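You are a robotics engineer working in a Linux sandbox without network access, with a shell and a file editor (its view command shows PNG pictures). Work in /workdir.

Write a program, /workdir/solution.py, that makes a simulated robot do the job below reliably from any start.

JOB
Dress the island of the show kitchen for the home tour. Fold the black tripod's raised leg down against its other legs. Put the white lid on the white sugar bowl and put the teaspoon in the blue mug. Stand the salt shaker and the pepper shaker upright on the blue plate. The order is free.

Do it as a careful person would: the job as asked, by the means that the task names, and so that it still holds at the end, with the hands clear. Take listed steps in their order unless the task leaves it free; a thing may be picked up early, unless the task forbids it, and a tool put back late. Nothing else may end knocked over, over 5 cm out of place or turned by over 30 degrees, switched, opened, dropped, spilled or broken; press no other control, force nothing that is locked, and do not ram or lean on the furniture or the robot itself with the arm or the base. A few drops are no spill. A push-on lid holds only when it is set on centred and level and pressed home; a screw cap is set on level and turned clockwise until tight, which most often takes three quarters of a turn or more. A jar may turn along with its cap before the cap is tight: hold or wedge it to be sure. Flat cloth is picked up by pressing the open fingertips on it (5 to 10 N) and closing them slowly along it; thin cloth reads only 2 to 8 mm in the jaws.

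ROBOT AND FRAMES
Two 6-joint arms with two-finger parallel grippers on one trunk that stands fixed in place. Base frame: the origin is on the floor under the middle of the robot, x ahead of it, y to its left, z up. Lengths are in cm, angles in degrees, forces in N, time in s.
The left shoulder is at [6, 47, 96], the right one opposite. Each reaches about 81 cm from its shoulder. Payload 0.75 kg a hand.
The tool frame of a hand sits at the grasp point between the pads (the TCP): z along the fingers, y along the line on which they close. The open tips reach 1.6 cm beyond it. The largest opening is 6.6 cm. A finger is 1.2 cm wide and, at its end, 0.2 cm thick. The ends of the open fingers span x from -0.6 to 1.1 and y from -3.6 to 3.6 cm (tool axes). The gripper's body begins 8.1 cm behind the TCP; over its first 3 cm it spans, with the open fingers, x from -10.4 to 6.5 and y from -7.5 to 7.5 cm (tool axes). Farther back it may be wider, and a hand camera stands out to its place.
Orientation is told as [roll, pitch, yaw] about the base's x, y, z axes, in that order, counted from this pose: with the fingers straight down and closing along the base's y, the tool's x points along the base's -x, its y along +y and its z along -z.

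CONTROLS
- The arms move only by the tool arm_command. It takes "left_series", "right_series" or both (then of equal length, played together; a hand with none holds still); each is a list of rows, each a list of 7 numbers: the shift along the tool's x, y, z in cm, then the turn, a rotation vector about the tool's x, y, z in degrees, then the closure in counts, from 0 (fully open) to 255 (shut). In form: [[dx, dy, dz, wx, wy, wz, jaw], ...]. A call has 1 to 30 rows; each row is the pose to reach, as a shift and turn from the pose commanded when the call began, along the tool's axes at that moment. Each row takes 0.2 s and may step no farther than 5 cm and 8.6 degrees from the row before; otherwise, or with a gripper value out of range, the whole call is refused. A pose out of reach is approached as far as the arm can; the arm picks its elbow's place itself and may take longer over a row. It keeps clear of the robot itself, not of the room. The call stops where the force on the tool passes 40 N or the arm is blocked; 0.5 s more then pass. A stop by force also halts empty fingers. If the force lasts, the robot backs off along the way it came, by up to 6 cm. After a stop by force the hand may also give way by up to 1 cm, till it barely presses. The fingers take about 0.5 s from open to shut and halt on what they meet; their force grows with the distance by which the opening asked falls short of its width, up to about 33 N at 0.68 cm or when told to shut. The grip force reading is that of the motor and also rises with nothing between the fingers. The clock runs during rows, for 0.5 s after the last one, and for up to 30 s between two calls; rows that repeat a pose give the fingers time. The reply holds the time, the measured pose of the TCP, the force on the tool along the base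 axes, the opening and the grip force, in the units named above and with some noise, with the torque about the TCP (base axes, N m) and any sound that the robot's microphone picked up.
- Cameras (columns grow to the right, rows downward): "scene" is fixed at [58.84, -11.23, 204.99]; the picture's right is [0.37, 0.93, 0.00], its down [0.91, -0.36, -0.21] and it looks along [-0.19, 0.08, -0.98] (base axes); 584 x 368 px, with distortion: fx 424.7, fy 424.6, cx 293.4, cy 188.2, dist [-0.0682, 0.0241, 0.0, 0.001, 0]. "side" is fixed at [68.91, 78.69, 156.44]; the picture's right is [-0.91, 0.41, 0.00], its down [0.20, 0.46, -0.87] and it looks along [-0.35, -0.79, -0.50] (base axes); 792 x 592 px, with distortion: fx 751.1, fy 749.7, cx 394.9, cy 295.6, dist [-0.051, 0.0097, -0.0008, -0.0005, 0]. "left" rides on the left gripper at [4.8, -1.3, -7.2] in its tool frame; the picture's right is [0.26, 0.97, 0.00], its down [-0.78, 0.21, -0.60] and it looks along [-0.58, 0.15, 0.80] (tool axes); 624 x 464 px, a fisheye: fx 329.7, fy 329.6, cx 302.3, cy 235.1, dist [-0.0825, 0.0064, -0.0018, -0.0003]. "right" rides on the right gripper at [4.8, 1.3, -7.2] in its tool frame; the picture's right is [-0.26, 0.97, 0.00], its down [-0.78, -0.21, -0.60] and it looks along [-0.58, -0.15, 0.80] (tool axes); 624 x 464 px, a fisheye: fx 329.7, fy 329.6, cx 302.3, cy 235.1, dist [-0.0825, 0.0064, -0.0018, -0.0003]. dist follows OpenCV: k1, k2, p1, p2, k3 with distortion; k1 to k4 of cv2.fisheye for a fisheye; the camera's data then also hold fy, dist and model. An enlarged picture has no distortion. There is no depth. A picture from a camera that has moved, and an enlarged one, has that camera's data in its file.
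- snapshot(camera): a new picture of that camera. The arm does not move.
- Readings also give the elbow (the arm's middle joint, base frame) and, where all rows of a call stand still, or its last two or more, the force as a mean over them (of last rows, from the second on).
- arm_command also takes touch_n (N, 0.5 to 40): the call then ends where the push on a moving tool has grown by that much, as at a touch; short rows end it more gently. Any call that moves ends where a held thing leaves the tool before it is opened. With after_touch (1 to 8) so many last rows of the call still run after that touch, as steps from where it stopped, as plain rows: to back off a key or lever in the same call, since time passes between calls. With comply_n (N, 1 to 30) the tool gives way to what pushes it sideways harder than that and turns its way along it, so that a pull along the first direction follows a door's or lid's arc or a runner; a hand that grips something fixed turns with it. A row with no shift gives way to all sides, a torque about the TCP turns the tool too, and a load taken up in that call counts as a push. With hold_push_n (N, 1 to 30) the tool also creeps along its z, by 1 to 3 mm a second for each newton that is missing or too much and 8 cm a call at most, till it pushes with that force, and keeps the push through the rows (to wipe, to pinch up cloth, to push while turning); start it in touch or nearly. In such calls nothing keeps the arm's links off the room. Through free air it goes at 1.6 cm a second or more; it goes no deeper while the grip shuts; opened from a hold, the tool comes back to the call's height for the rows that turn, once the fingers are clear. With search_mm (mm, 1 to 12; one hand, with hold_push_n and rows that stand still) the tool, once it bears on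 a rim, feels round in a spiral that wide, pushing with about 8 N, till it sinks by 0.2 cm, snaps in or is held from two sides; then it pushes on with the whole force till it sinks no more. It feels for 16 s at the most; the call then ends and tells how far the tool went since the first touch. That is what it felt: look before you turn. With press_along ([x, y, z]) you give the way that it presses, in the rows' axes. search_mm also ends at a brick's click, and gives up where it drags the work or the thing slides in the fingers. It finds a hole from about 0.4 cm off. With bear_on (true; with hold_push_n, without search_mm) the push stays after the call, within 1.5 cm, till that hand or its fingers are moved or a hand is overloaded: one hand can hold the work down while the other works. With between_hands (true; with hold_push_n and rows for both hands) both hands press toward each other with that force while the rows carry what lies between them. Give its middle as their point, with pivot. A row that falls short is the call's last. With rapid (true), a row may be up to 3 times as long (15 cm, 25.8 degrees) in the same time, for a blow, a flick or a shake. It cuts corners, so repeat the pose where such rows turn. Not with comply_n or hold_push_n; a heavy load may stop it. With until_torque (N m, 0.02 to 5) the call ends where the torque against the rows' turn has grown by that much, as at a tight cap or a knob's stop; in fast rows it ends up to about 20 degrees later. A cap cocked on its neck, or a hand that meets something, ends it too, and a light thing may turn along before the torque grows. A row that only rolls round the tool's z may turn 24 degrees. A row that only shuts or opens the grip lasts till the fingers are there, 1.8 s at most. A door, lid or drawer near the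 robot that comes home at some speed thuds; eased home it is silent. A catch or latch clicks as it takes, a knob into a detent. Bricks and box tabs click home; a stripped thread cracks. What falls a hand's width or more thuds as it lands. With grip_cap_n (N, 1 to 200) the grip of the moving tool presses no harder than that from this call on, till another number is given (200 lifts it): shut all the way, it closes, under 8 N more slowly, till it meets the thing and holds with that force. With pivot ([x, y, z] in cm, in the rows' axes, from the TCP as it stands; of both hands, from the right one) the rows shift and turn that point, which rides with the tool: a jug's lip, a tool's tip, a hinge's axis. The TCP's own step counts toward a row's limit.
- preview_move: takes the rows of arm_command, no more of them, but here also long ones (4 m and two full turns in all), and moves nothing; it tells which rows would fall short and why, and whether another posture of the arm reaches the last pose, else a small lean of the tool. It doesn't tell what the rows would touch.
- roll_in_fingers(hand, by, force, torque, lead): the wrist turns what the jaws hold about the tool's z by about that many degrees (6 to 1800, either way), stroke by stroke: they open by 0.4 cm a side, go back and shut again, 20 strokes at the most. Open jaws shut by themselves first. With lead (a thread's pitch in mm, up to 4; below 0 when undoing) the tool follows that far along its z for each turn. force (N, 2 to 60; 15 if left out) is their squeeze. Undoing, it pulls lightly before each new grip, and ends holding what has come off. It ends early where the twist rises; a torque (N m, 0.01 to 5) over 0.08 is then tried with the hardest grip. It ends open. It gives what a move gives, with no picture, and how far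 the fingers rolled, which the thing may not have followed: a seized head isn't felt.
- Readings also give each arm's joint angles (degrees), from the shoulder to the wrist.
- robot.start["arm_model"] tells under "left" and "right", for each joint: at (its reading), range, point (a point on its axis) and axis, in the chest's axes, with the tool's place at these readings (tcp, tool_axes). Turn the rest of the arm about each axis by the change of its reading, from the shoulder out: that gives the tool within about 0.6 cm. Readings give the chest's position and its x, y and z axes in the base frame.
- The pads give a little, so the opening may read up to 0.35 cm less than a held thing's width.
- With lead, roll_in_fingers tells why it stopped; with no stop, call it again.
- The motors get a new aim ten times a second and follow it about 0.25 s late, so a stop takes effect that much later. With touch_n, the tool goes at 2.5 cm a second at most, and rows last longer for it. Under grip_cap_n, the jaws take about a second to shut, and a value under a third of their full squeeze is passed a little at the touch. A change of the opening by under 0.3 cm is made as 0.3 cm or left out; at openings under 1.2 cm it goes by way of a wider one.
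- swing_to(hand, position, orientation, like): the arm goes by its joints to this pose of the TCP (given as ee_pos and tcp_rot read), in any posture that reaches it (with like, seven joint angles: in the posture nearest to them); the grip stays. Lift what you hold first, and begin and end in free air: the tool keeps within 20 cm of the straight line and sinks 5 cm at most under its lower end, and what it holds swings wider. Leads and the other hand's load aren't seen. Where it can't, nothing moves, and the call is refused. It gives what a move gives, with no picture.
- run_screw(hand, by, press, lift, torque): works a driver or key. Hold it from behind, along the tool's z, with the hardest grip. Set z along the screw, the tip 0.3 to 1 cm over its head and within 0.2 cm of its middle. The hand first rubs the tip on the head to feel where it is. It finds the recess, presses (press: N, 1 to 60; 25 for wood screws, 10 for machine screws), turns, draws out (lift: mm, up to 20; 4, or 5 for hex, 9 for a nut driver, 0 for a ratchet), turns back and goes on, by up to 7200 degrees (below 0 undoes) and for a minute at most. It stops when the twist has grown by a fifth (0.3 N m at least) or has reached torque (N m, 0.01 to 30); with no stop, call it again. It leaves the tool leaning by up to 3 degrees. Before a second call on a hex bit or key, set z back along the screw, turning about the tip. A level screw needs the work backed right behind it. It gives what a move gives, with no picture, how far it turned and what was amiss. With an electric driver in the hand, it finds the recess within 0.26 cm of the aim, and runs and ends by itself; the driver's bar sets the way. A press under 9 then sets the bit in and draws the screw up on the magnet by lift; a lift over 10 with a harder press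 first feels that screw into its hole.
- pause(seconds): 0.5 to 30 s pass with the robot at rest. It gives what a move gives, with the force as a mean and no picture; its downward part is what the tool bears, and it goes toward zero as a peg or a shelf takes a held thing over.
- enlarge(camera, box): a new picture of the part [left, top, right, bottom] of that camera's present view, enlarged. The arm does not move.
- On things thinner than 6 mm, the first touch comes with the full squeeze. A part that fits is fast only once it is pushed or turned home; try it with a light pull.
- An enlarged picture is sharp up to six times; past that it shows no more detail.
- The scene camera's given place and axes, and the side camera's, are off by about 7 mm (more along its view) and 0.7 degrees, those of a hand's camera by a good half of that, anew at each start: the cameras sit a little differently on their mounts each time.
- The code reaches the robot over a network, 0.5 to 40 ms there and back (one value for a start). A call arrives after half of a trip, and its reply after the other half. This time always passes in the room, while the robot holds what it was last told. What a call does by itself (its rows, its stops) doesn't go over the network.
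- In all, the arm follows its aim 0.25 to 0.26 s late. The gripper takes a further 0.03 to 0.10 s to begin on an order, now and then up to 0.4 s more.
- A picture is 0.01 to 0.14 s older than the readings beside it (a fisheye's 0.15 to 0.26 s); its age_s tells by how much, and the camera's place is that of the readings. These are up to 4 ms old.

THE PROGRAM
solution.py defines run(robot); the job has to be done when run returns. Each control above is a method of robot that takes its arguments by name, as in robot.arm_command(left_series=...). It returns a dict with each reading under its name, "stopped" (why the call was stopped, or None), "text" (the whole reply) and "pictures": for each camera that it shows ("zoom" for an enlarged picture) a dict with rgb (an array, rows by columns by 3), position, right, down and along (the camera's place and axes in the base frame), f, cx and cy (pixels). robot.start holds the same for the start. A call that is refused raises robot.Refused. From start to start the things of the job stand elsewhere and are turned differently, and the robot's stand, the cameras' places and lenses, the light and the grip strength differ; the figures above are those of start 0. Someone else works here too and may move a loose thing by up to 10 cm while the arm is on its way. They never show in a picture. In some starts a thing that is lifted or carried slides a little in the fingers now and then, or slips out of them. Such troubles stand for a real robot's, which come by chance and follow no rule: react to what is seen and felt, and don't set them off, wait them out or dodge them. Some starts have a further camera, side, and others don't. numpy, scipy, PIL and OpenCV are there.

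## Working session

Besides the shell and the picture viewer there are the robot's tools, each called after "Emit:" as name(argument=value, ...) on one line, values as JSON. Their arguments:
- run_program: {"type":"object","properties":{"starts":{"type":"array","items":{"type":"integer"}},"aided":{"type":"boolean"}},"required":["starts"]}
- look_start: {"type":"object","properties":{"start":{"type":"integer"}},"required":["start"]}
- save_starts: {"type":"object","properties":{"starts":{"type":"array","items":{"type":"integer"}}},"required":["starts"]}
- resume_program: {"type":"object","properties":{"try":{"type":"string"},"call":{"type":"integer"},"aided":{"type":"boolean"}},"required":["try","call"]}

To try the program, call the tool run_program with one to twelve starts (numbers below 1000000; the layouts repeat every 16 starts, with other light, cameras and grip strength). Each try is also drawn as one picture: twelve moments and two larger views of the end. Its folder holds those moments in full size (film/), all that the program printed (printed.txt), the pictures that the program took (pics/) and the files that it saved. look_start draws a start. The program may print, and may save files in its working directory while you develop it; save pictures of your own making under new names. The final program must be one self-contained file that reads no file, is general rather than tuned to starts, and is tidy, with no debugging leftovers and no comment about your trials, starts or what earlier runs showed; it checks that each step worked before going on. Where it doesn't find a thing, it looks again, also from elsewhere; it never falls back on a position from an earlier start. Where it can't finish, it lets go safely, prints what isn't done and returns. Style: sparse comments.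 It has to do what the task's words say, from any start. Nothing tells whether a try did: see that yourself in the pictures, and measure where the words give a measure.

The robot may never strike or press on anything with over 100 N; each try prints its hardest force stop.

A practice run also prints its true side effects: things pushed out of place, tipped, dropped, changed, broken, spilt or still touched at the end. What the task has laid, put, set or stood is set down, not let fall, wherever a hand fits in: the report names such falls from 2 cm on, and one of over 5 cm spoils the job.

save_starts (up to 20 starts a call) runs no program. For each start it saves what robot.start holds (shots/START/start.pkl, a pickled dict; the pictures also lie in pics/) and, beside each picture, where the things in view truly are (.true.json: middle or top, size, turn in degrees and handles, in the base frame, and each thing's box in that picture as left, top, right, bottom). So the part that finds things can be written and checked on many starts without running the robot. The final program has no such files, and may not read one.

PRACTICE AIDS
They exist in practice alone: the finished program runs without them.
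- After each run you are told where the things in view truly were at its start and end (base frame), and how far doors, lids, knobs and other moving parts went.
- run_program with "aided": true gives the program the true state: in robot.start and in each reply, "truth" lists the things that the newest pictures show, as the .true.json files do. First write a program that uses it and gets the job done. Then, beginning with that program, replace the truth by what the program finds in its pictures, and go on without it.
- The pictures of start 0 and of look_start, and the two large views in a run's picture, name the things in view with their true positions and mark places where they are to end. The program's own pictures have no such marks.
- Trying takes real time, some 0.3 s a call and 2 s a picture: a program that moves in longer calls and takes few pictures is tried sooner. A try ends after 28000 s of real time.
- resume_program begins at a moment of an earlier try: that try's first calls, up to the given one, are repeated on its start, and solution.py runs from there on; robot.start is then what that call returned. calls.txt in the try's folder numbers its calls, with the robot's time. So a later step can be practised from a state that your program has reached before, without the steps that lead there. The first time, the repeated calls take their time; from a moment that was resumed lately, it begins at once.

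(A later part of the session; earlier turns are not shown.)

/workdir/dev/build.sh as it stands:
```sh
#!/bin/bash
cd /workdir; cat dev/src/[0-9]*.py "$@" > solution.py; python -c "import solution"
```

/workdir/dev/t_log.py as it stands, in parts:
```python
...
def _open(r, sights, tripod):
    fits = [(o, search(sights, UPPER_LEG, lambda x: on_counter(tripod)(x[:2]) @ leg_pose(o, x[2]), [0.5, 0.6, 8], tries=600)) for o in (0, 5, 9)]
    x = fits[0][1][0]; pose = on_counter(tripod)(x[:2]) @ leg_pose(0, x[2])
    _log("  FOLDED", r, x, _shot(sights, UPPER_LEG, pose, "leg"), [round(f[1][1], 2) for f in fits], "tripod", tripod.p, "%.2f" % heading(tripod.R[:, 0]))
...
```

View /workdir/dev/m.png

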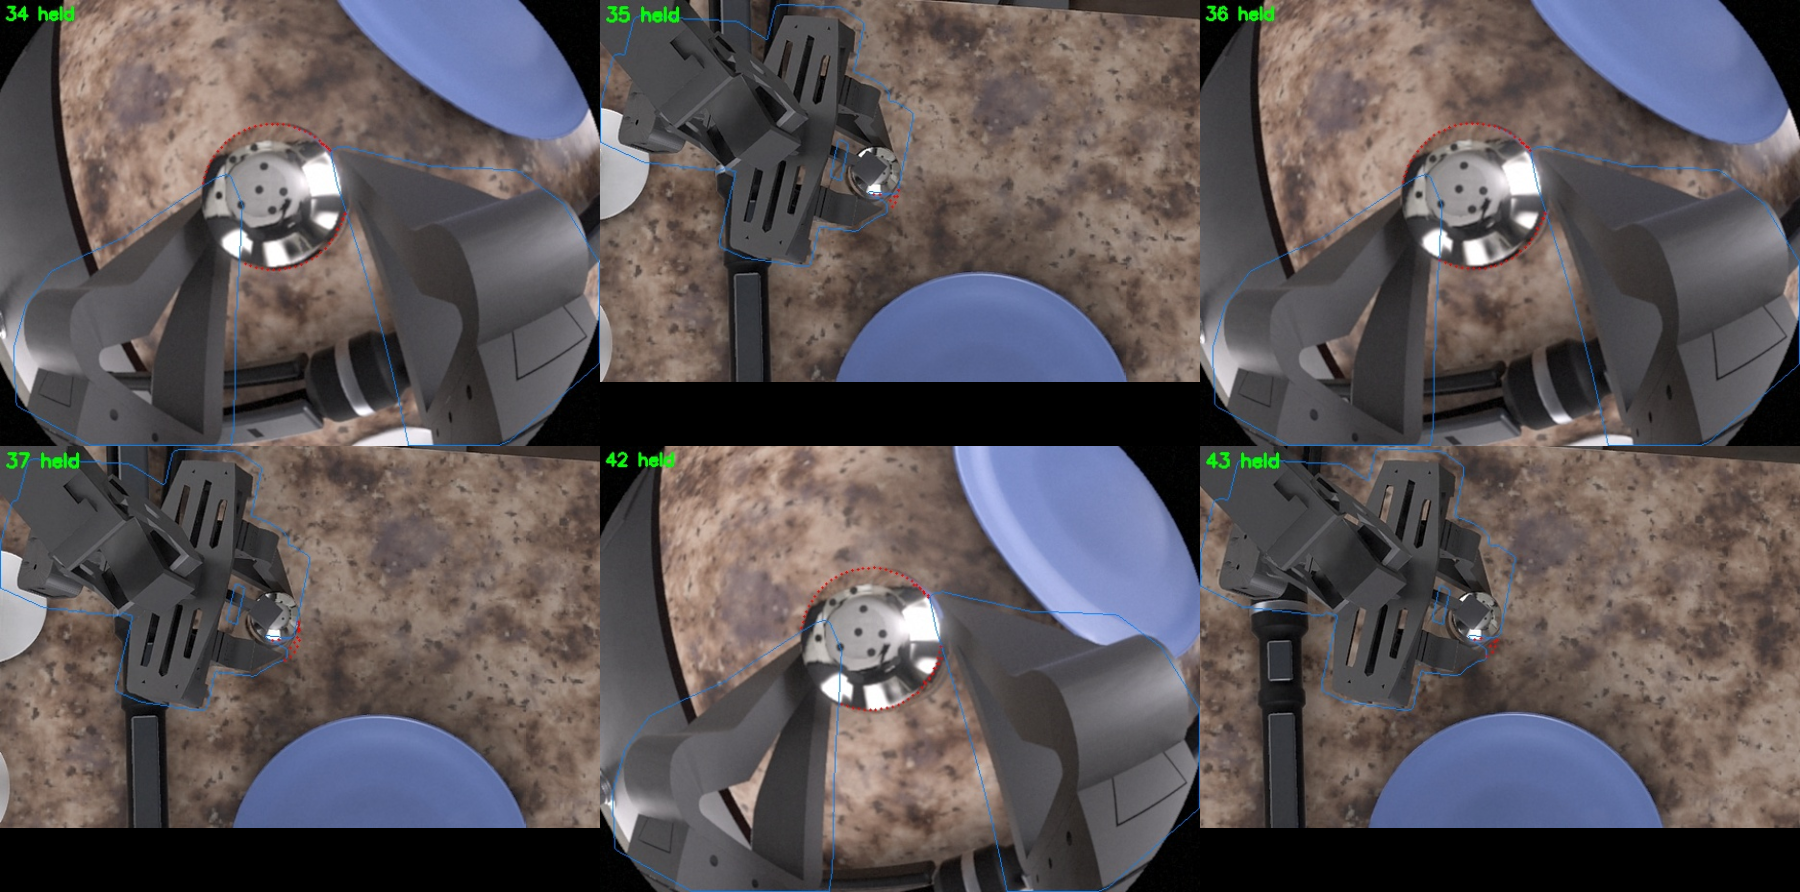

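```bash
cd /workdir; rm -rf dev/src_v19; cp -r dev/src dev/src_v19; dev/build.sh; awk 'length>120 {print FILENAME": "FNR}' solution.py; python - <<'E'
import ast,re,collections
s=open('/workdir/solution.py').read(); t=ast.parse(s)
names=[]
for n in ast.walk(t):
    if isinstance(n,(ast.FunctionDef,ast.ClassDef)): names.append(n.name)
    elif isinstance(n,ast.Assign):
        for x in n.targets:
            for y in ast.walk(x):
                if isinstance(y,ast.Name): names.append(y.id)
    elif isinstance(n,(ast.Import,ast.ImportFrom)): names+=[(a.asname or a.name).split('.')[0] for a in n.names]
for k in sorted(set(names)):
    if len(re.findall(r'\b'+re.escape(k)+r'\b',s))<2: print('unused',k)
print(len(s.splitlines()), 'open(' in s.replace('_open(',''), [w for w in ('trial','start 0','runs/','debug','truth') if w in s])
E
sed -n 1,60p solution.py; dev/build.sh dev/t_log.py
```

```text
unused __add__
unused __matmul__
1967 False ['trial']
"""Dress the island: fold the tripod's leg, lid on the bowl, spoon in the mug, shakers on the plate.

The overhead camera maps the counter and finds the things. Each hand camera is located on that
map by the counter's grain, which calibrates the arm. Lengths are in cm, angles in degrees.
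"""
import collections
import contextlib
import copy
import functools
import itertools
import math
from dataclasses import dataclass, field, replace

import cv2
import numpy as np
from scipy import fft, ndimage
from scipy.optimize import least_squares
from scipy.spatial.distance import cdist
from scipy.spatial.transform import Rotation
from scipy.stats import qmc

TOP = 91.5
UP = np.array([0.0, 0.0, 1.0])
FINGERS_DOWN = np.diag([-1.0, 1.0, -1.0])


class Trouble(Exception):
    """A step did not go as planned; the caller looks again and starts it anew."""


class Moved(Trouble):
    """A thing is not where it was last seen."""


# A picture that cannot be evaluated ends a step in the same way.
MISHAPS = (Trouble, ValueError, IndexError, cv2.error)


@contextlib.contextmanager
def reported():
    try:
        yield
    except MISHAPS as mishap:
        print(f"Going on although {mishap}")


# ---------------------------------------------------------------- geometry

def rot_x(angle):
    c, s = math.cos(math.radians(angle)), math.sin(math.radians(angle))
    return np.array([[1, 0, 0], [0, c, -s], [0, s, c]])


def rot_y(angle):
    c, s = math.cos(math.radians(angle)), math.sin(math.radians(angle))
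    return np.array([[c, 0, s], [0, 1, 0], [-s, 0, c]])


def rot_z(angle):
    c, s = math.cos(math.radians(angle)), math.sin(math.radians(angle))
```

```bash
cd /workdir; grep -n "trial" dev/src/* | cut -c1-150; sed -i 's/trials/guesses/g; s/\btrial\b/guess/g' dev/src/*.py; dev/build.sh; awk 'length>120 {print FILENAME": "FNR}' solution.py; grep -c trial solution.py; grep -n "guess" solution.py | cut -c1-140; dev/build.sh dev/t_log.py
```

```text
dev/src/15_shapes.py:217:        def misses(trial):
dev/src/15_shapes.py:218:            pose = placing(trial)
dev/src/15_shapes.py:226:def ranked_trials(sights, shape, placing, centre, spread, tries, smear=0):
dev/src/15_shapes.py:228:    trials = np.r_[[centre], centre + samples * spread]
dev/src/15_shapes.py:229:    poses = [placing(x) for x in trials]
dev/src/15_shapes.py:230:    return trials[np.argsort(-sum(edges.agreement(shape, poses, smear) for edges in sights))]
dev/src/15_shapes.py:237:        starts += list(ranked_trials(sights, shape, placing, starts[-1], size * np.array(spread), tries)[1::-1])
dev/src/15_shapes.py:245:    trials = ranked_trials(sights, shape, placing, np.zeros(len(spread)), spread, 2500, smear=4)
dev/src/15_shapes.py:247:        centre = trials[0]
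dev/src/15_shapes.py:250:        trials = trials[np.abs((trials - centre) / spread).max(1) > 0.25]
0
530:        def misses(guess):
531:            pose = placing(guess)
539:def ranked_guesses(sights, shape, placing, centre, spread, tries, smear=0):
541:    guesses = np.r_[[centre], centre + samples * spread]
542:    poses = [placing(x) for x in guesses]
543:    return guesses[np.argsort(-sum(edges.agreement(shape, poses, smear) for edges in sights))]
550:        starts += list(ranked_guesses(sights, shape, placing, starts[-1], size * np.array(spread), tries)[1::-1])
558:    guesses = ranked_guesses(sights, shape, placing, np.zeros(len(spread)), spread, 2500, smear=4)
560:        centre = guesses[0]
563:        guesses = guesses[np.abs((guesses - centre) / spread).max(1) > 0.25]
```

Emit:
run_program(starts=[66,67,68,69,70,71,72,73,74,75,76,77])

```text
start 66: the program ran to its end; ended at 723 s after 337 calls; force stops 0; side effects: none; picture: runs/024_start66/film.png
truly, at the start (base frame, cm): third tripod leg middle [43.1, -2.3, 102.1], turned to 45.0 degrees (shut 0.0, open 52.0); sugar bowl lid middle [56.6, -13.0, 93.3], turned -152.0 degrees; sugar bowl middle [71.5, -12.8, 94.7], turned -53.0 degrees; teaspoon middle [42.9, -12.2, 92.2], turned 44.0 degrees; mug blue top [50.5, -35.7, 92.2], turned 149.0 degrees; pepper shaker middle [48.7, 17.5, 95.9], turned 35.0 degrees; side plate top [66.2, 27.5, 92.1], turned -161.0 degrees; salt shaker middle [48.2, 27.2, 95.9], turned 127.0 degrees; second tripod leg middle [40.8, -2.8, 92.8], turned to 2.2 degrees (shut 0.0, open 52.0); first tripod leg middle [40.4, 1.5, 93.0], turned to 7.7 degrees (shut 0.0, open 52.0); mug middle [49.0, -34.8, 96.2], turned 149.0 degrees; phone tripod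 middle [59.1, 1.0, 94.8], turned 97.0 degrees
truly, at the end (base frame, cm): third tripod leg middle [40.5, -1.5, 95.3], turned to -0.0 degrees (shut 0.0, open 52.0); sugar bowl lid middle [71.5, -12.8, 99.1], turned -137.0 degrees; sugar bowl middle [71.5, -12.8, 94.7], turned -53.0 degrees; teaspoon middle [49.3, -33.5, 98.8], turned -59.0 degrees; mug blue top [50.5, -35.7, 92.2], turned 149.0 degrees; pepper shaker middle [67.6, 30.0, 96.5], turned 20.0 degrees; side plate top [66.2, 27.5, 92.1], turned -161.0 degrees; salt shaker middle [63.8, 26.0, 96.5], turned 96.0 degrees
truly, parts that move: third tripod leg turns from 0 (shut) to 52 (open) degrees: 45 at the start, -0 to 45 on the way, -0 at the end; second tripod leg turns from 0 (shut) to 52 (open) degrees: 2.2 at the start, 1.2 to 2.2 on the way, 1.2 at the end; first tripod leg turns from 0 (shut) to 52 (open) degrees: 7.7 at the start, 7.5 to 7.7 on the way, 7.5 at the end; tripod extension slides from 0 (shut) to 150 (open) mm: 0 at the start, 0 to 0.1 on the way, 0.1 at the end; tripod thumb screw turns from 0 (shut) to 120 (open) degrees: 0 at the start, 0 to 0 on the way, 0 at the end; phone clamp jaw slides from 0 (shut) to 28 (open) mm: -0 at the start, -0 to -0 on the way, -0 at the end; tripod head turns from 0 (shut) to 85 (open) degrees: 85 at the start, 85 to 85 on the way, 85 at the end; dial turns from 0 (shut) to 355 (open) degrees: 0 at the start, 0 to 0 on the way, 0 at the end
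The island is dressed.

start 67: the program ran to its end; ended at 826 s after 351 calls; force stops 0; side effects: side plate was pushed out of place; picture: runs/024_start67/film.png
truly, at the start (base frame, cm): third tripod leg middle [33.1, 7.7, 102.1], turned to 45.0 degrees (shut 0.0, open 52.0); sugar bowl lid middle [44.3, -8.6, 93.3], turned 86.0 degrees; sugar bowl middle [58.4, -4.4, 94.7], turned 122.0 degrees; teaspoon middle [31.9, -11.2, 92.2], turned -89.0 degrees; mug blue top [45.8, -27.3, 92.2], turned 145.0 degrees; pepper shaker middle [45.7, 36.5, 95.9], turned 72.0 degrees; side plate top [63.0, 28.4, 92.1], turned -89.0 degrees; salt shaker middle [44.9, 45.6, 95.9], turned 50.0 degrees; first tripod leg middle [30.4, 11.5, 93.0], turned to 7.7 degrees (shut 0.0, open 52.0); second tripod leg middle [30.8, 7.2, 92.8], turned to 2.2 degrees (shut 0.0, open 52.0); mug middle [44.3, -26.3, 96.2], turned 145.0 degrees; dial middle [57.5, -40.0, 96.3], turned to 0.0 degrees (shut 0.0, open 355.0); price card middle [57.5, -56.0, 96.2], turned -93.0 degrees; phone tripod middle [49.1, 11.0, 94.8], turned 97.0 degrees; kitchen timer middle [57.5, -40.0, 93.2], turned -90.0 degrees; tripod extension middle [54.0, 11.5, 95.1], slid to 0.0 (shut 0.0, open 15.0)
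truly, at the end (base frame, cm): third tripod leg middle [30.5, 8.4, 95.2], turned to -0.0 degrees (shut 0.0, open 52.0); sugar bowl lid middle [58.4, -4.4, 99.1], turned 105.0 degrees; sugar bowl middle [58.4, -4.4, 94.7], turned 121.0 degrees; teaspoon middle [44.8, -25.6, 98.5], turned -61.0 degrees; pepper shaker middle [74.3, 19.1, 96.5], turned 5.0 degrees; side plate top [74.1, 21.9, 92.1], turned -97.0 degrees; salt shaker middle [71.5, 23.4, 96.5], turned 95.0 degrees; price card middle [57.5, -56.0, 96.2], turned -93.0 degrees
truly, parts that move: third tripod leg turns from 0 (shut) to 52 (open) degrees: 45 at the start, -0 to 45 on the way, -0 at the end; first tripod leg turns from 0 (shut) to 52 (open) degrees: 7.7 at the start, 7 to 8.2 on the way, 7 at the end; second tripod leg turns from 0 (shut) to 52 (open) degrees: 2.2 at the start, 0.1 to 2.2 on the way, 0.2 at the end; dial turns from 0 (shut) to 355 (open) degrees: 0 at the start, 0 to 0 on the way, 0 at the end; tripod extension slides from 0 (shut) to 150 (open) mm: 0 at the start, 0 to 0 on the way, 0 at the end; toaster browning dial turns from 0 (shut) to 250 (open) degrees: 100 at the start, 100 to 100 on the way, 100 at the end; toaster cancel button slides from 0 (shut) to 2 (open) mm: -0 at the start, -0 to -0 on the way, -0 at the end; tripod thumb screw turns from 0 (shut) to 120 (open) degrees: 0 at the start, 0 to 0 on the way, 0 at the end
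The island is dressed.

start 68: the program ran to its end; ended at 705 s after 287 calls; force stops 0; side effects: none; picture: runs/024_start68/film.png
truly, at the start (base frame, cm): third tripod leg middle [43.1, -12.3, 102.1], turned to 45.0 degrees (shut 0.0, open 52.0); sugar bowl lid middle [54.9, -22.1, 93.3], turned 86.0 degrees; sugar bowl middle [71.6, -26.6, 94.7], turned 11.0 degrees; teaspoon middle [42.6, -32.7, 92.2], turned -79.0 degrees; mug blue top [54.7, -38.7, 92.2], turned -60.0 degrees; pepper shaker middle [46.7, 6.7, 95.9], turned 39.0 degrees; side plate top [66.1, 11.4, 92.1], turned -111.0 degrees; salt shaker middle [47.8, 26.2, 95.9], turned -112.0 degrees; second tripod leg middle [40.8, -12.8, 92.8], turned to 2.2 degrees (shut 0.0, open 52.0); first tripod leg middle [40.4, -8.5, 93.0], turned to 7.7 degrees (shut 0.0, open 52.0); mug middle [55.6, -40.2, 96.2], turned -60.0 degrees; phone tripod middle [59.1, -9.0, 94.8], turned 97.0 degrees
truly, at the end (base frame, cm): third tripod leg middle [40.5, -11.6, 95.3], turned to 0.5 degrees (shut 0.0, open 52.0); sugar bowl lid middle [71.7, -26.5, 99.1], turned 101.0 degrees; sugar bowl middle [71.6, -26.6, 94.7], turned 11.0 degrees; teaspoon middle [56.4, -37.1, 98.7], turned -135.0 degrees; mug blue top [54.7, -38.7, 92.2], turned -60.0 degrees; pepper shaker middle [66.0, 8.7, 96.5], turned 24.0 degrees; side plate top [66.1, 11.4, 92.1], turned -111.0 degrees; salt shaker middle [64.7, 13.7, 96.5], turned -68.0 degrees
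truly, parts that move: third tripod leg turns from 0 (shut) to 52 (open) degrees: 45 at the start, 0.5 to 45 on the way, 0.5 at the end; second tripod leg turns from 0 (shut) to 52 (open) degrees: 2.2 at the start, 1.3 to 2.2 on the way, 1.3 at the end; first tripod leg turns from 0 (shut) to 52 (open) degrees: 7.7 at the start, 7.7 to 7.7 on the way, 7.7 at the end; tripod extension slides from 0 (shut) to 150 (open) mm: 0 at the start, 0 to 0 on the way, 0 at the end; tripod thumb screw turns from 0 (shut) to 120 (open) degrees: 0 at the start, 0 to 0 on the way, 0 at the end; phone clamp jaw slides from 0 (shut) to 28 (open) mm: -0 at the start, -0 to -0 on the way, -0 at the end; tripod head turns from 0 (shut) to 85 (open) degrees: 85 at the start, 85 to 85 on the way, 85 at the end; dial turns from 0 (shut) to 355 (open) degrees: 0 at the start, 0 to 0 on the way, 0 at the end
The island is dressed.

start 69: the program ran to its end; ended at 792 s after 375 calls; force stops 0; side effects: none; picture: runs/024_start69/film.png
truly, at the start (base frame, cm): third tripod leg middle [33.1, -12.3, 102.1], turned to 45.0 degrees (shut 0.0, open 52.0); sugar bowl lid middle [40.0, -25.0, 93.3], turned -48.0 degrees; sugar bowl middle [64.6, -24.6, 94.7], turned 42.0 degrees; teaspoon middle [33.2, -43.2, 92.2], turned -97.0 degrees; mug blue top [44.2, -45.1, 92.2], turned -109.0 degrees; pepper shaker middle [36.0, 4.7, 95.9], turned -12.0 degrees; side plate top [62.2, 18.5, 92.1], turned 176.0 degrees; salt shaker middle [42.2, 33.5, 95.9], turned -130.0 degrees; second tripod leg middle [30.8, -12.8, 92.8], turned to 2.2 degrees (shut 0.0, open 52.0); first tripod leg middle [30.4, -8.5, 93.0], turned to 7.7 degrees (shut 0.0, open 52.0); phone tripod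 middle [49.1, -9.0, 94.8], turned 97.0 degrees; tripod extension middle [54.0, -8.5, 95.1], slid to 0.0 (shut 0.0, open 15.0); mug middle [43.6, -46.8, 96.2], turned -109.0 degrees; tripod thumb screw middle [62.7, -4.6, 95.6], turned to 0.0 degrees (shut 0.0, open 120.0); phone clamp jaw middle [66.3, -7.0, 99.1], slid to -0.0 (shut 0.0, open 2.8); tripod head middle [65.3, -7.2, 94.7], turned to 85.0 degrees (shut 0.0, open 85.0)
truly, at the end (base frame, cm): third tripod leg middle [30.5, -11.5, 95.2], turned to -0.0 degrees (shut 0.0, open 52.0); sugar bowl lid middle [64.5, -24.7, 99.1], turned -29.0 degrees; sugar bowl middle [64.6, -24.6, 94.7], turned 41.0 degrees; teaspoon middle [50.2, -44.7, 99.6], turned 2.0 degrees; mug blue top [45.3, -44.6, 92.2], turned -122.0 degrees; pepper shaker middle [64.9, 19.9, 96.5], turned 63.0 degrees; side plate top [62.2, 18.5, 92.1], turned 176.0 degrees; salt shaker middle [59.4, 18.4, 96.5], turned -160.0 degrees; mug middle [44.3, -46.1, 96.2], turned -122.0 degrees; dial middle [57.5, -60.0, 96.3], turned to 0.0 degrees (shut 0.0, open 355.0); price card middle [57.5, -76.0, 96.2], turned -93.0 degrees; kitchen timer middle [57.5, -60.0, 93.2], turned -90.0 degrees
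truly, parts that move: third tripod leg turns from 0 (shut) to 52 (open) degrees: 45 at the start, -0 to 45 on the way, -0 at the end; second tripod leg turns from 0 (shut) to 52 (open) degrees: 2.2 at the start, 1.1 to 2.2 on the way, 1.1 at the end; first tripod leg turns from 0 (shut) to 52 (open) degrees: 7.7 at the start, 7.3 to 7.7 on the way, 7.3 at the end; tripod extension slides from 0 (shut) to 150 (open) mm: 0 at the start, 0 to 0 on the way, 0 at the end; tripod thumb screw turns from 0 (shut) to 120 (open) degrees: 0 at the start, 0 to 0 on the way, 0 at the end; phone clamp jaw slides from 0 (shut) to 28 (open) mm: -0 at the start, -0 to -0 on the way, -0 at the end; tripod head turns from 0 (shut) to 85 (open) degrees: 85 at the start, 85 to 85 on the way, 85 at the end; dial turns from 0 (shut) to 355 (open) degrees: 0 at the start, 0 to 0 on the way, 0 at the end
Trying to put the lid on the bowl: the right arm stopped: stopped in row 5 (right hand): the held thing left the tool; the commanded pose is now the measured one
The island is dressed.

start 70: the program ran to its end; ended at 752 s after 346 calls; force stops 0; side effects: none; picture: runs/024_start70/film.png
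truly, at the start (base frame, cm): third tripod leg middle [33.1, -2.3, 102.1], turned to 45.0 degrees (shut 0.0, open 52.0); sugar bowl lid middle [35.1, -11.0, 93.3], turned -137.0 degrees; sugar bowl middle [64.6, -14.1, 94.7], turned -94.0 degrees; teaspoon middle [36.7, -26.8, 92.2], turned -58.0 degrees; mug blue top [47.7, -38.8, 92.2], turned -95.0 degrees; pepper shaker middle [32.4, 17.9, 95.9], turned -85.0 degrees; side plate top [54.3, 33.0, 92.1], turned -8.0 degrees; salt shaker middle [31.7, 26.2, 95.9], turned -53.0 degrees; mug middle [47.5, -40.6, 96.2], turned -95.0 degrees; first tripod leg middle [30.4, 1.5, 93.0], turned to 7.7 degrees (shut 0.0, open 52.0); second tripod leg middle [30.8, -2.8, 92.8], turned to 2.2 degrees (shut 0.0, open 52.0); dial middle [57.5, -50.0, 96.3], turned to 0.0 degrees (shut 0.0, open 355.0); kitchen timer middle [57.5, -50.0, 93.2], turned -90.0 degrees; phone tripod middle [49.1, 1.0, 94.8], turned 97.0 degrees; price card middle [57.5, -66.0, 96.2], turned -93.0 degrees; tripod extension middle [54.0, 1.5, 95.1], slid to 0.0 (shut 0.0, open 15.0)
truly, at the end (base frame, cm): third tripod leg middle [30.5, -1.5, 95.2], turned to -0.0 degrees (shut 0.0, open 52.0); sugar bowl lid middle [64.6, -14.1, 99.1], turned 178.0 degrees; sugar bowl middle [64.6, -14.2, 94.7], turned -92.0 degrees; teaspoon middle [49.9, -38.0, 98.7], turned -166.0 degrees; mug blue top [47.7, -38.8, 92.2], turned -95.0 degrees; pepper shaker middle [54.3, 36.1, 96.5], turned -70.0 degrees; side plate top [54.3, 33.0, 92.1], turned -9.0 degrees; salt shaker middle [51.9, 31.6, 96.5], turned -38.0 degrees; price card middle [57.5, -66.0, 96.2], turned -93.0 degrees; mug middle [47.5, -40.6, 96.2], turned -95.0 degrees; dial middle [57.5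, -50.0, 96.3], turned to 0.0 degrees (shut 0.0, open 355.0); kitchen timer middle [57.5, -50.0, 93.2], turned -90.0 degrees
truly, parts that move: third tripod leg turns from 0 (shut) to 52 (open) degrees: 45 at the start, -0 to 45 on the way, -0 at the end; first tripod leg turns from 0 (shut) to 52 (open) degrees: 7.7 at the start, 7.1 to 7.7 on the way, 7.1 at the end; second tripod leg turns from 0 (shut) to 52 (open) degrees: 2.2 at the start, 1 to 2.2 on the way, 1 at the end; dial turns from 0 (shut) to 355 (open) degrees: 0 at the start, 0 to 0 on the way, 0 at the end; tripod extension slides from 0 (shut) to 150 (open) mm: 0 at the start, 0 to 0 on the way, 0 at the end; toaster cancel button slides from 0 (shut) to 2 (open) mm: -0 at the start, -0 to -0 on the way, -0 at the end; toaster browning dial turns from 0 (shut) to 250 (open) degrees: 100 at the start, 100 to 100 on the way, 100 at the end; tripod thumb screw turns from 0 (shut) to 120 (open) degrees: 0 at the start, 0 to 0 on the way, 0 at the end
The island is dressed.

start 71: the program ran to its end; ended at 836 s after 365 calls; force stops 0; side effects: none; picture: runs/024_start71/film.png
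truly, at the start (base frame, cm): third tripod leg middle [38.1, 2.7, 102.1], turned to 45.0 degrees (shut 0.0, open 52.0); sugar bowl lid middle [55.7, -9.6, 93.3], turned -1.0 degrees; sugar bowl middle [70.5, -9.9, 94.7], turned 163.0 degrees; teaspoon middle [37.9, -6.1, 92.2], turned -117.0 degrees; mug blue top [51.3, -25.6, 92.2], turned -116.0 degrees; pepper shaker middle [43.9, 23.8, 95.9], turned 72.0 degrees; side plate top [62.4, 30.2, 92.1], turned 8.0 degrees; salt shaker middle [36.2, 24.9, 95.9], turned -59.0 degrees; first tripod leg middle [35.4, 6.5, 93.0], turned to 7.7 degrees (shut 0.0, open 52.0); second tripod leg middle [35.8, 2.2, 92.8], turned to 2.2 degrees (shut 0.0, open 52.0); mug middle [50.5, -27.2, 96.2], turned -116.0 degrees; dial middle [62.5, -45.0, 96.3], turned to 0.0 degrees (shut 0.0, open 355.0); phone tripod middle [54.1, 6.0, 94.8], turned 97.0 degrees; kitchen timer middle [62.5, -45.0, 93.2], turned -90.0 degrees; price card middle [62.5, -61.0, 96.2], turned -93.0 degrees; tripod extension middle [59.0, 6.5, 95.1], slid to 0.0 (shut 0.0, open 15.0)
truly, at the end (base frame, cm): third tripod leg middle [35.5, 3.4, 95.2], turned to -0.0 degrees (shut 0.0, open 52.0); sugar bowl lid middle [70.5, -9.9, 99.1], turned 44.0 degrees; sugar bowl middle [70.5, -9.9, 94.7], turned 163.0 degrees; teaspoon middle [50.4, -23.5, 98.7], turned -79.0 degrees; mug blue top [51.3, -25.6, 92.2], turned -116.0 degrees; pepper shaker middle [63.9, 32.7, 96.5], turned 117.0 degrees; side plate top [62.4, 30.2, 92.1], turned 8.0 degrees; salt shaker middle [59.9, 28.7, 96.5], turned -59.0 degrees; price card middle [62.5, -61.0, 96.2], turned -93.0 degrees
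truly, parts that move: third tripod leg turns from 0 (shut) to 52 (open) degrees: 45 at the start, -0 to 45 on the way, -0 at the end; first tripod leg turns from 0 (shut) to 52 (open) degrees: 7.7 at the start, 7.5 to 7.7 on the way, 7.6 at the end; second tripod leg turns from 0 (shut) to 52 (open) degrees: 2.2 at the start, 0.9 to 2.2 on the way, 0.9 at the end; dial turns from 0 (shut) to 355 (open) degrees: 0 at the start, 0 to 0 on the way, 0 at the end; tripod extension slides from 0 (shut) to 150 (open) mm: 0 at the start, 0 to 0.1 on the way, 0 at the end; tripod thumb screw turns from 0 (shut) to 120 (open) degrees: 0 at the start, 0 to 0 on the way, 0 at the end; phone clamp jaw slides from 0 (shut) to 28 (open) mm: -0 at the start, -0 to -0 on the way, -0 at the end; tripod head turns from 0 (shut) to 85 (open) degrees: 85 at the start, 85 to 85 on the way, 85 at the end
Trying to put the lid on the bowl: the lid is not where it was
The island is dressed.

start 72: the program ran to its end; ended at 773 s after 370 calls; force stops 0; side effects: none; picture: runs/024_start72/film.png
truly, at the start (base frame, cm): third tripod leg middle [38.1, -7.3, 102.1], turned to 45.0 degrees (shut 0.0, open 52.0); sugar bowl lid middle [44.0, -18.0, 93.3], turned -90.0 degrees; sugar bowl middle [68.4, -19.2, 94.7], turned 34.0 degrees; teaspoon middle [38.4, -36.0, 92.2], turned -112.0 degrees; mug blue top [51.0, -33.8, 92.2], turned -121.0 degrees; pepper shaker middle [44.4, 13.5, 95.9], turned -33.0 degrees; side plate top [62.5, 22.4, 92.1], turned -60.0 degrees; salt shaker middle [42.3, 33.7, 95.9], turned 169.0 degrees; second tripod leg middle [35.8, -7.8, 92.8], turned to 2.2 degrees (shut 0.0, open 52.0); first tripod leg middle [35.4, -3.5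, 93.0], turned to 7.7 degrees (shut 0.0, open 52.0); phone tripod middle [54.1, -4.0, 94.8], turned 97.0 degrees; mug middle [50.1, -35.3, 96.2], turned -121.0 degrees; tripod extension middle [59.0, -3.5, 95.1], slid to 0.0 (shut 0.0, open 15.0)
truly, at the end (base frame, cm): third tripod leg middle [35.5, -6.5, 95.3], turned to -0.0 degrees (shut 0.0, open 52.0); sugar bowl lid middle [68.4, -19.3, 99.1], turned -91.0 degrees; sugar bowl middle [68.4, -19.2, 94.7], turned 34.0 degrees; teaspoon middle [52.9, -32.6, 98.6], turned -152.0 degrees; mug blue top [51.0, -33.8, 92.2], turned -121.0 degrees; pepper shaker middle [64.1, 24.8, 96.5], turned -49.0 degrees; side plate top [62.5, 22.4, 92.1], turned -60.0 degrees; salt shaker middle [60.0, 21.1, 96.5], turned 139.0 degrees
truly, parts that move: third tripod leg turns from 0 (shut) to 52 (open) degrees: 45 at the start, -0 to 45 on the way, -0 at the end; second tripod leg turns from 0 (shut) to 52 (open) degrees: 2.2 at the start, 1.3 to 2.2 on the way, 1.4 at the end; first tripod leg turns from 0 (shut) to 52 (open) degrees: 7.7 at the start, 7.1 to 7.7 on the way, 7.1 at the end; tripod extension slides from 0 (shut) to 150 (open) mm: 0 at the start, 0 to 0 on the way, 0 at the end; tripod thumb screw turns from 0 (shut) to 120 (open) degrees: 0 at the start, 0 to 0 on the way, 0 at the end; phone clamp jaw slides from 0 (shut) to 28 (open) mm: -0 at the start, -0 to -0 on the way, -0 at the end; tripod head turns from 0 (shut) to 85 (open) degrees: 85 at the start, 85 to 85 on the way, 85 at the end; dial turns from 0 (shut) to 355 (open) degrees: 0 at the start, 0 to 0 on the way, 0 at the end
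The island is dressed.

start 73: the program ran to its end; ended at 779 s after 359 calls; force stops 0; side effects: none; picture: runs/024_start73/film.png
truly, at the start (base frame, cm): third tripod leg middle [38.1, -7.3, 102.1], turned to 45.0 degrees (shut 0.0, open 52.0); sugar bowl lid middle [44.8, -15.6, 93.3], turned -124.0 degrees; sugar bowl middle [70.4, -16.9, 94.7], turned -168.0 degrees; teaspoon middle [38.1, -33.6, 92.2], turned 30.0 degrees; mug blue top [52.2, -29.3, 92.2], turned -81.0 degrees; pepper shaker middle [40.7, 18.6, 95.9], turned -20.0 degrees; side plate top [57.8, 28.4, 92.1], turned 103.0 degrees; salt shaker middle [41.7, 32.0, 95.9], turned -134.0 degrees; second tripod leg middle [35.8, -7.8, 92.8], turned to 2.2 degrees (shut 0.0, open 52.0); first tripod leg middle [35.4, -3.5, 93.0], turned to 7.7 degrees (shut 0.0, open 52.0); phone tripod middle [54.1, -4.0, 94.8], turned 97.0 degrees; mug middle [52.5, -31.1, 96.2], turned -81.0 degrees; tripod extension middle [59.0, -3.5, 95.1], slid to 0.0 (shut 0.0, open 15.0)
truly, at the end (base frame, cm): third tripod leg middle [35.5, -6.6, 95.2], turned to -0.0 degrees (shut 0.0, open 52.0); sugar bowl lid middle [70.3, -16.9, 99.1], turned -122.0 degrees; sugar bowl middle [70.4, -16.9, 94.7], turned -168.0 degrees; teaspoon middle [54.5, -29.6, 98.7], turned -178.0 degrees; mug blue top [52.2, -29.3, 92.2], turned -81.0 degrees; pepper shaker middle [57.9, 31.3, 96.5], turned -5.0 degrees; side plate top [57.8, 28.4, 92.1], turned 103.0 degrees; salt shaker middle [56.4, 26.0, 96.5], turned -102.0 degrees
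truly, parts that move: third tripod leg turns from 0 (shut) to 52 (open) degrees: 45 at the start, -0 to 45 on the way, -0 at the end; second tripod leg turns from 0 (shut) to 52 (open) degrees: 2.2 at the start, 1.1 to 2.2 on the way, 1.1 at the end; first tripod leg turns from 0 (shut) to 52 (open) degrees: 7.7 at the start, 7.6 to 7.7 on the way, 7.6 at the end; tripod extension slides from 0 (shut) to 150 (open) mm: 0 at the start, 0 to 0.1 on the way, 0 at the end; tripod thumb screw turns from 0 (shut) to 120 (open) degrees: 0 at the start, 0 to 0 on the way, 0 at the end; phone clamp jaw slides from 0 (shut) to 28 (open) mm: -0 at the start, -0 to -0 on the way, -0 at the end; tripod head turns from 0 (shut) to 85 (open) degrees: 85 at the start, 85 to 85 on the way, 85 at the end; dial turns from 0 (shut) to 355 (open) degrees: 0 at the start, 0 to 0 on the way, 0 at the end
Trying to put the teaspoon in the mug: the right arm stopped: stopped in row 5 (right hand): the held thing left the tool; the commanded pose is now the measured one
The island is dressed.

start 74: the program ran to its end; ended at 730 s after 314 calls; force stops 0; side effects: none; picture: runs/024_start74/film.png
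truly, at the start (base frame, cm): third tripod leg middle [38.1, -7.3, 102.1], turned to 45.0 degrees (shut 0.0, open 52.0); sugar bowl lid middle [57.1, -16.1, 93.3], turned 13.0 degrees; sugar bowl middle [69.0, -19.6, 94.7], turned 167.0 degrees; teaspoon middle [41.9, -29.9, 92.2], turned 125.0 degrees; mug blue top [53.0, -31.0, 92.2], turned -90.0 degrees; pepper shaker middle [43.6, 12.1, 95.9], turned -8.0 degrees; side plate top [62.3, 28.8, 92.1], turned 161.0 degrees; salt shaker middle [41.6, 21.2, 95.9], turned 165.0 degrees; second tripod leg middle [35.8, -7.8, 92.8], turned to 2.2 degrees (shut 0.0, open 52.0); first tripod leg middle [35.4, -3.5, 93.0], turned to 7.7 degrees (shut 0.0, open 52.0); phone tripod middle [54.1, -4.0, 94.8], turned 97.0 degrees; mug middle [53.0, -32.8, 96.2], turned -90.0 degrees; tripod extension middle [59.0, -3.5, 95.1], slid to 0.0 (shut 0.0, open 15.0)
truly, at the end (base frame, cm): third tripod leg middle [35.5, -6.6, 95.3], turned to -0.0 degrees (shut 0.0, open 52.0); sugar bowl lid middle [69.1, -19.5, 99.1], turned 29.0 degrees; sugar bowl middle [69.0, -19.6, 94.7], turned 167.0 degrees; teaspoon middle [54.5, -32.2, 98.4], turned 152.0 degrees; mug blue top [53.0, -31.0, 92.2], turned -90.0 degrees; pepper shaker middle [59.8, 27.4, 96.5], turned 7.0 degrees; side plate top [62.3, 28.8, 92.1], turned 162.0 degrees; salt shaker middle [63.7, 31.2, 96.5], turned -150.0 degrees
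truly, parts that move: third tripod leg turns from 0 (shut) to 52 (open) degrees: 45 at the start, -0 to 45 on the way, -0 at the end; second tripod leg turns from 0 (shut) to 52 (open) degrees: 2.2 at the start, 1.3 to 2.2 on the way, 1.3 at the end; first tripod leg turns from 0 (shut) to 52 (open) degrees: 7.7 at the start, 7.6 to 7.7 on the way, 7.6 at the end; tripod extension slides from 0 (shut) to 150 (open) mm: 0 at the start, 0 to 0.1 on the way, 0.1 at the end; tripod thumb screw turns from 0 (shut) to 120 (open) degrees: 0 at the start, 0 to 0 on the way, 0 at the end; phone clamp jaw slides from 0 (shut) to 28 (open) mm: -0 at the start, -0 to -0 on the way, -0 at the end; tripod head turns from 0 (shut) to 85 (open) degrees: 85 at the start, 85 to 85 on the way, 85 at the end; dial turns from 0 (shut) to 355 (open) degrees: 0 at the start, 0 to 0 on the way, 0 at the end
Trying to put the teaspoon in the mug: the teaspoon is not where it was
The island is dressed.

start 75: the program ran to its end; ended at 727 s after 317 calls; force stops 0; side effects: none; picture: runs/024_start75/film.png
truly, at the start (base frame, cm): third tripod leg middle [38.1, 2.7, 102.1], turned to 45.0 degrees (shut 0.0, open 52.0); sugar bowl lid middle [37.3, -7.4, 93.3], turned 18.0 degrees; sugar bowl middle [63.1, -11.1, 94.7], turned -91.0 degrees; teaspoon middle [44.1, -15.4, 92.2], turned -2.0 degrees; mug blue top [51.7, -29.0, 92.2], turned -97.0 degrees; pepper shaker middle [40.5, 28.1, 95.9], turned 58.0 degrees; side plate top [60.4, 20.9, 92.1], turned 178.0 degrees; salt shaker middle [40.4, 36.7, 95.9], turned -152.0 degrees; first tripod leg middle [35.4, 6.5, 93.0], turned to 7.7 degrees (shut 0.0, open 52.0); second tripod leg middle [35.8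, 2.2, 92.8], turned to 2.2 degrees (shut 0.0, open 52.0); mug middle [51.5, -30.8, 96.2], turned -97.0 degrees; phone tripod middle [54.1, 6.0, 94.8], turned 97.0 degrees; dial middle [62.5, -45.0, 96.3], turned to 0.0 degrees (shut 0.0, open 355.0); kitchen timer middle [62.5, -45.0, 93.2], turned -90.0 degrees; tripod extension middle [59.0, 6.5, 95.1], slid to 0.0 (shut 0.0, open 15.0); price card middle [62.5, -61.0, 96.2], turned -93.0 degrees
truly, at the end (base frame, cm): third tripod leg middle [35.5, 3.4, 95.2], turned to -0.0 degrees (shut 0.0, open 52.0); sugar bowl lid middle [63.0, -11.1, 99.1], turned 18.0 degrees; sugar bowl middle [63.1, -11.1, 94.7], turned -91.0 degrees; teaspoon middle [53.3, -27.4, 98.7], turned -135.0 degrees; mug blue top [51.7, -29.0, 92.2], turned -97.0 degrees; pepper shaker middle [58.0, 19.5, 96.5], turned 28.0 degrees; side plate top [60.4, 20.9, 92.1], turned 178.0 degrees; salt shaker middle [61.8, 23.2, 96.5], turned -137.0 degrees
truly, parts that move: third tripod leg turns from 0 (shut) to 52 (open) degrees: 45 at the start, -0 to 45 on the way, -0 at the end; first tripod leg turns from 0 (shut) to 52 (open) degrees: 7.7 at the start, 7.5 to 7.8 on the way, 7.6 at the end; second tripod leg turns from 0 (shut) to 52 (open) degrees: 2.2 at the start, 0.7 to 2.2 on the way, 0.7 at the end; dial turns from 0 (shut) to 355 (open) degrees: 0 at the start, 0 to 0 on the way, 0 at the end; tripod extension slides from 0 (shut) to 150 (open) mm: 0 at the start, 0 to 0 on the way, 0 at the end; tripod thumb screw turns from 0 (shut) to 120 (open) degrees: 0 at the start, 0 to 0 on the way, 0 at the end; phone clamp jaw slides from 0 (shut) to 28 (open) mm: -0 at the start, -0 to -0 on the way, -0 at the end; tripod head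 turns from 0 (shut) to 85 (open) degrees: 85 at the start, 85 to 85 on the way, 85 at the end
The island is dressed.

start 76: the program ran to its end; ended at 696 s after 309 calls; force stops 0; side effects: none; picture: runs/024_start76/film.png
truly, at the start (base frame, cm): third tripod leg middle [33.1, 17.7, 102.1], turned to 45.0 degrees (shut 0.0, open 52.0); sugar bowl lid middle [36.4, 8.8, 93.3], turned -47.0 degrees; sugar bowl middle [66.3, 8.1, 94.7], turned -58.0 degrees; teaspoon middle [32.8, -12.3, 92.2], turned 69.0 degrees; mug blue top [45.0, -8.7, 92.2], turned -102.0 degrees; pepper shaker middle [31.1, 35.1, 95.9], turned 104.0 degrees; side plate top [53.6, 49.5, 92.1], turned -48.0 degrees; salt shaker middle [34.3, 46.4, 95.9], turned -102.0 degrees; first tripod leg middle [30.4, 21.5, 93.0], turned to 7.7 degrees (shut 0.0, open 52.0); second tripod leg middle [30.8, 17.2, 92.8], turned to 2.2 degrees (shut 0.0, open 52.0); price card middle [57.5, -46.0, 96.2], turned -93.0 degrees; phone tripod middle [49.1, 21.0, 94.8], turned 97.0 degrees; dial middle [57.5, -30.0, 96.3], turned to 0.0 degrees (shut 0.0, open 355.0); tripod extension middle [54.0, 21.5, 95.1], slid to 0.0 (shut 0.0, open 15.0); kitchen timer middle [57.5, -30.0, 93.2], turned -90.0 degrees; lid middle [70.0, -53.0, 112.5], turned -90.0 degrees
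truly, at the end (base frame, cm): third tripod leg middle [30.5, 18.3, 95.2], turned to -0.0 degrees (shut 0.0, open 52.0); sugar bowl lid middle [66.3, 8.1, 99.1], turned -92.0 degrees; sugar bowl middle [66.3, 8.1, 94.7], turned -58.0 degrees; teaspoon middle [42.5, -8.0, 98.8], turned -13.0 degrees; pepper shaker middle [52.3, 51.9, 96.5], turned 145.0 degrees; side plate top [53.6, 49.5, 92.1], turned -48.0 degrees; salt shaker middle [53.6, 46.7, 96.5], turned -102.0 degrees; mobile phone middle [38.0, -88.0, 91.9], turned -90.0 degrees; side plate middle [53.6, 49.5, 92.5], turned -48.0 degrees; price card middle [57.5, -46.0, 96.2], turned -93.0 degrees
truly, parts that move: third tripod leg turns from 0 (shut) to 52 (open) degrees: 45 at the start, -0 to 45 on the way, -0 at the end; first tripod leg turns from 0 (shut) to 52 (open) degrees: 7.7 at the start, 7.7 to 8.1 on the way, 7.9 at the end; second tripod leg turns from 0 (shut) to 52 (open) degrees: 2.2 at the start, 0.7 to 2.2 on the way, 0.7 at the end; dial turns from 0 (shut) to 355 (open) degrees: 0 at the start, 0 to 0 on the way, 0 at the end; tripod extension slides from 0 (shut) to 150 (open) mm: 0 at the start, 0 to 0.1 on the way, 0.1 at the end; toaster browning dial turns from 0 (shut) to 250 (open) degrees: 100 at the start, 100 to 100 on the way, 100 at the end; tripod thumb screw turns from 0 (shut) to 120 (open) degrees: 0 at the start, 0 to 0 on the way, 0 at the end; phone clamp jaw slides from 0 (shut) to 28 (open) mm: -0 at the start, -0 to -0 on the way, -0 at the end
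The island is dressed.

start 77: the program ran to its end; ended at 793 s after 361 calls; force stops 0; side effects: none; picture: runs/024_start77/film.png
truly, at the start (base frame, cm): third tripod leg middle [33.1, -12.3, 102.1], turned to 45.0 degrees (shut 0.0, open 52.0); sugar bowl lid middle [41.5, -20.6, 93.3], turned -116.0 degrees; sugar bowl middle [54.2, -22.0, 94.7], turned -162.0 degrees; teaspoon middle [34.2, -33.1, 92.2], turned 27.0 degrees; pepper shaker middle [34.8, 4.8, 95.9], turned 39.0 degrees; side plate top [57.0, 6.9, 92.1], turned -11.0 degrees; salt shaker middle [51.3, 24.4, 95.9], turned 122.0 degrees; second tripod leg middle [30.8, -12.8, 92.8], turned to 2.2 degrees (shut 0.0, open 52.0); first tripod leg middle [30.4, -8.5, 93.0], turned to 7.7 degrees (shut 0.0, open 52.0); phone tripod middle [49.1, -9.0, 94.8], turned 97.0 degrees; tripod extension middle [54.0, -8.5, 95.1], slid to 0.0 (shut 0.0, open 15.0); mug middle [45.7, -48.7, 96.2], turned -62.0 degrees
truly, at the end (base frame, cm): third tripod leg middle [30.5, -11.6, 95.3], turned to -0.0 degrees (shut 0.0, open 52.0); sugar bowl lid middle [54.3, -22.0, 99.1], turned -131.0 degrees; sugar bowl middle [54.2, -22.0, 94.7], turned -162.0 degrees; teaspoon middle [43.7, -44.7, 98.8], turned -75.0 degrees; mug blue top [44.9, -47.1, 92.2], turned -62.0 degrees; pepper shaker middle [56.9, 3.9, 96.5], turned 39.0 degrees; side plate top [57.0, 6.9, 92.1], turned -11.0 degrees; salt shaker middle [57.0, 9.7, 96.5], turned 152.0 degrees; mug middle [45.7, -48.7, 96.2], turned -62.0 degrees; dial middle [57.5, -60.0, 96.3], turned to 0.0 degrees (shut 0.0, open 355.0); price card middle [57.5, -76.0, 96.2], turned -93.0 degrees; kitchen timer middle [57.5, -60.0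, 93.2], turned -90.0 degrees
truly, parts that move: third tripod leg turns from 0 (shut) to 52 (open) degrees: 45 at the start, -0 to 45 on the way, -0 at the end; second tripod leg turns from 0 (shut) to 52 (open) degrees: 2.2 at the start, 1.2 to 2.2 on the way, 1.2 at the end; first tripod leg turns from 0 (shut) to 52 (open) degrees: 7.7 at the start, 7.6 to 7.7 on the way, 7.6 at the end; tripod extension slides from 0 (shut) to 150 (open) mm: 0 at the start, 0 to 0.1 on the way, 0.1 at the end; dial turns from 0 (shut) to 355 (open) degrees: 0 at the start, 0 to 0 on the way, 0 at the end; tripod thumb screw turns from 0 (shut) to 120 (open) degrees: 0 at the start, 0 to 0 on the way, 0 at the end; phone clamp jaw slides from 0 (shut) to 28 (open) mm: -0 at the start, -0 to -0 on the way, -0 at the end; tripod head turns from 0 (shut) to 85 (open) degrees: 85 at the start, 85 to 85 on the way, 85 at the end
Trying to put the teaspoon in the mug: the right arm stopped: stopped in row 5 (right hand): the held thing left the tool; the commanded pose is now the measured one
The island is dressed.
```

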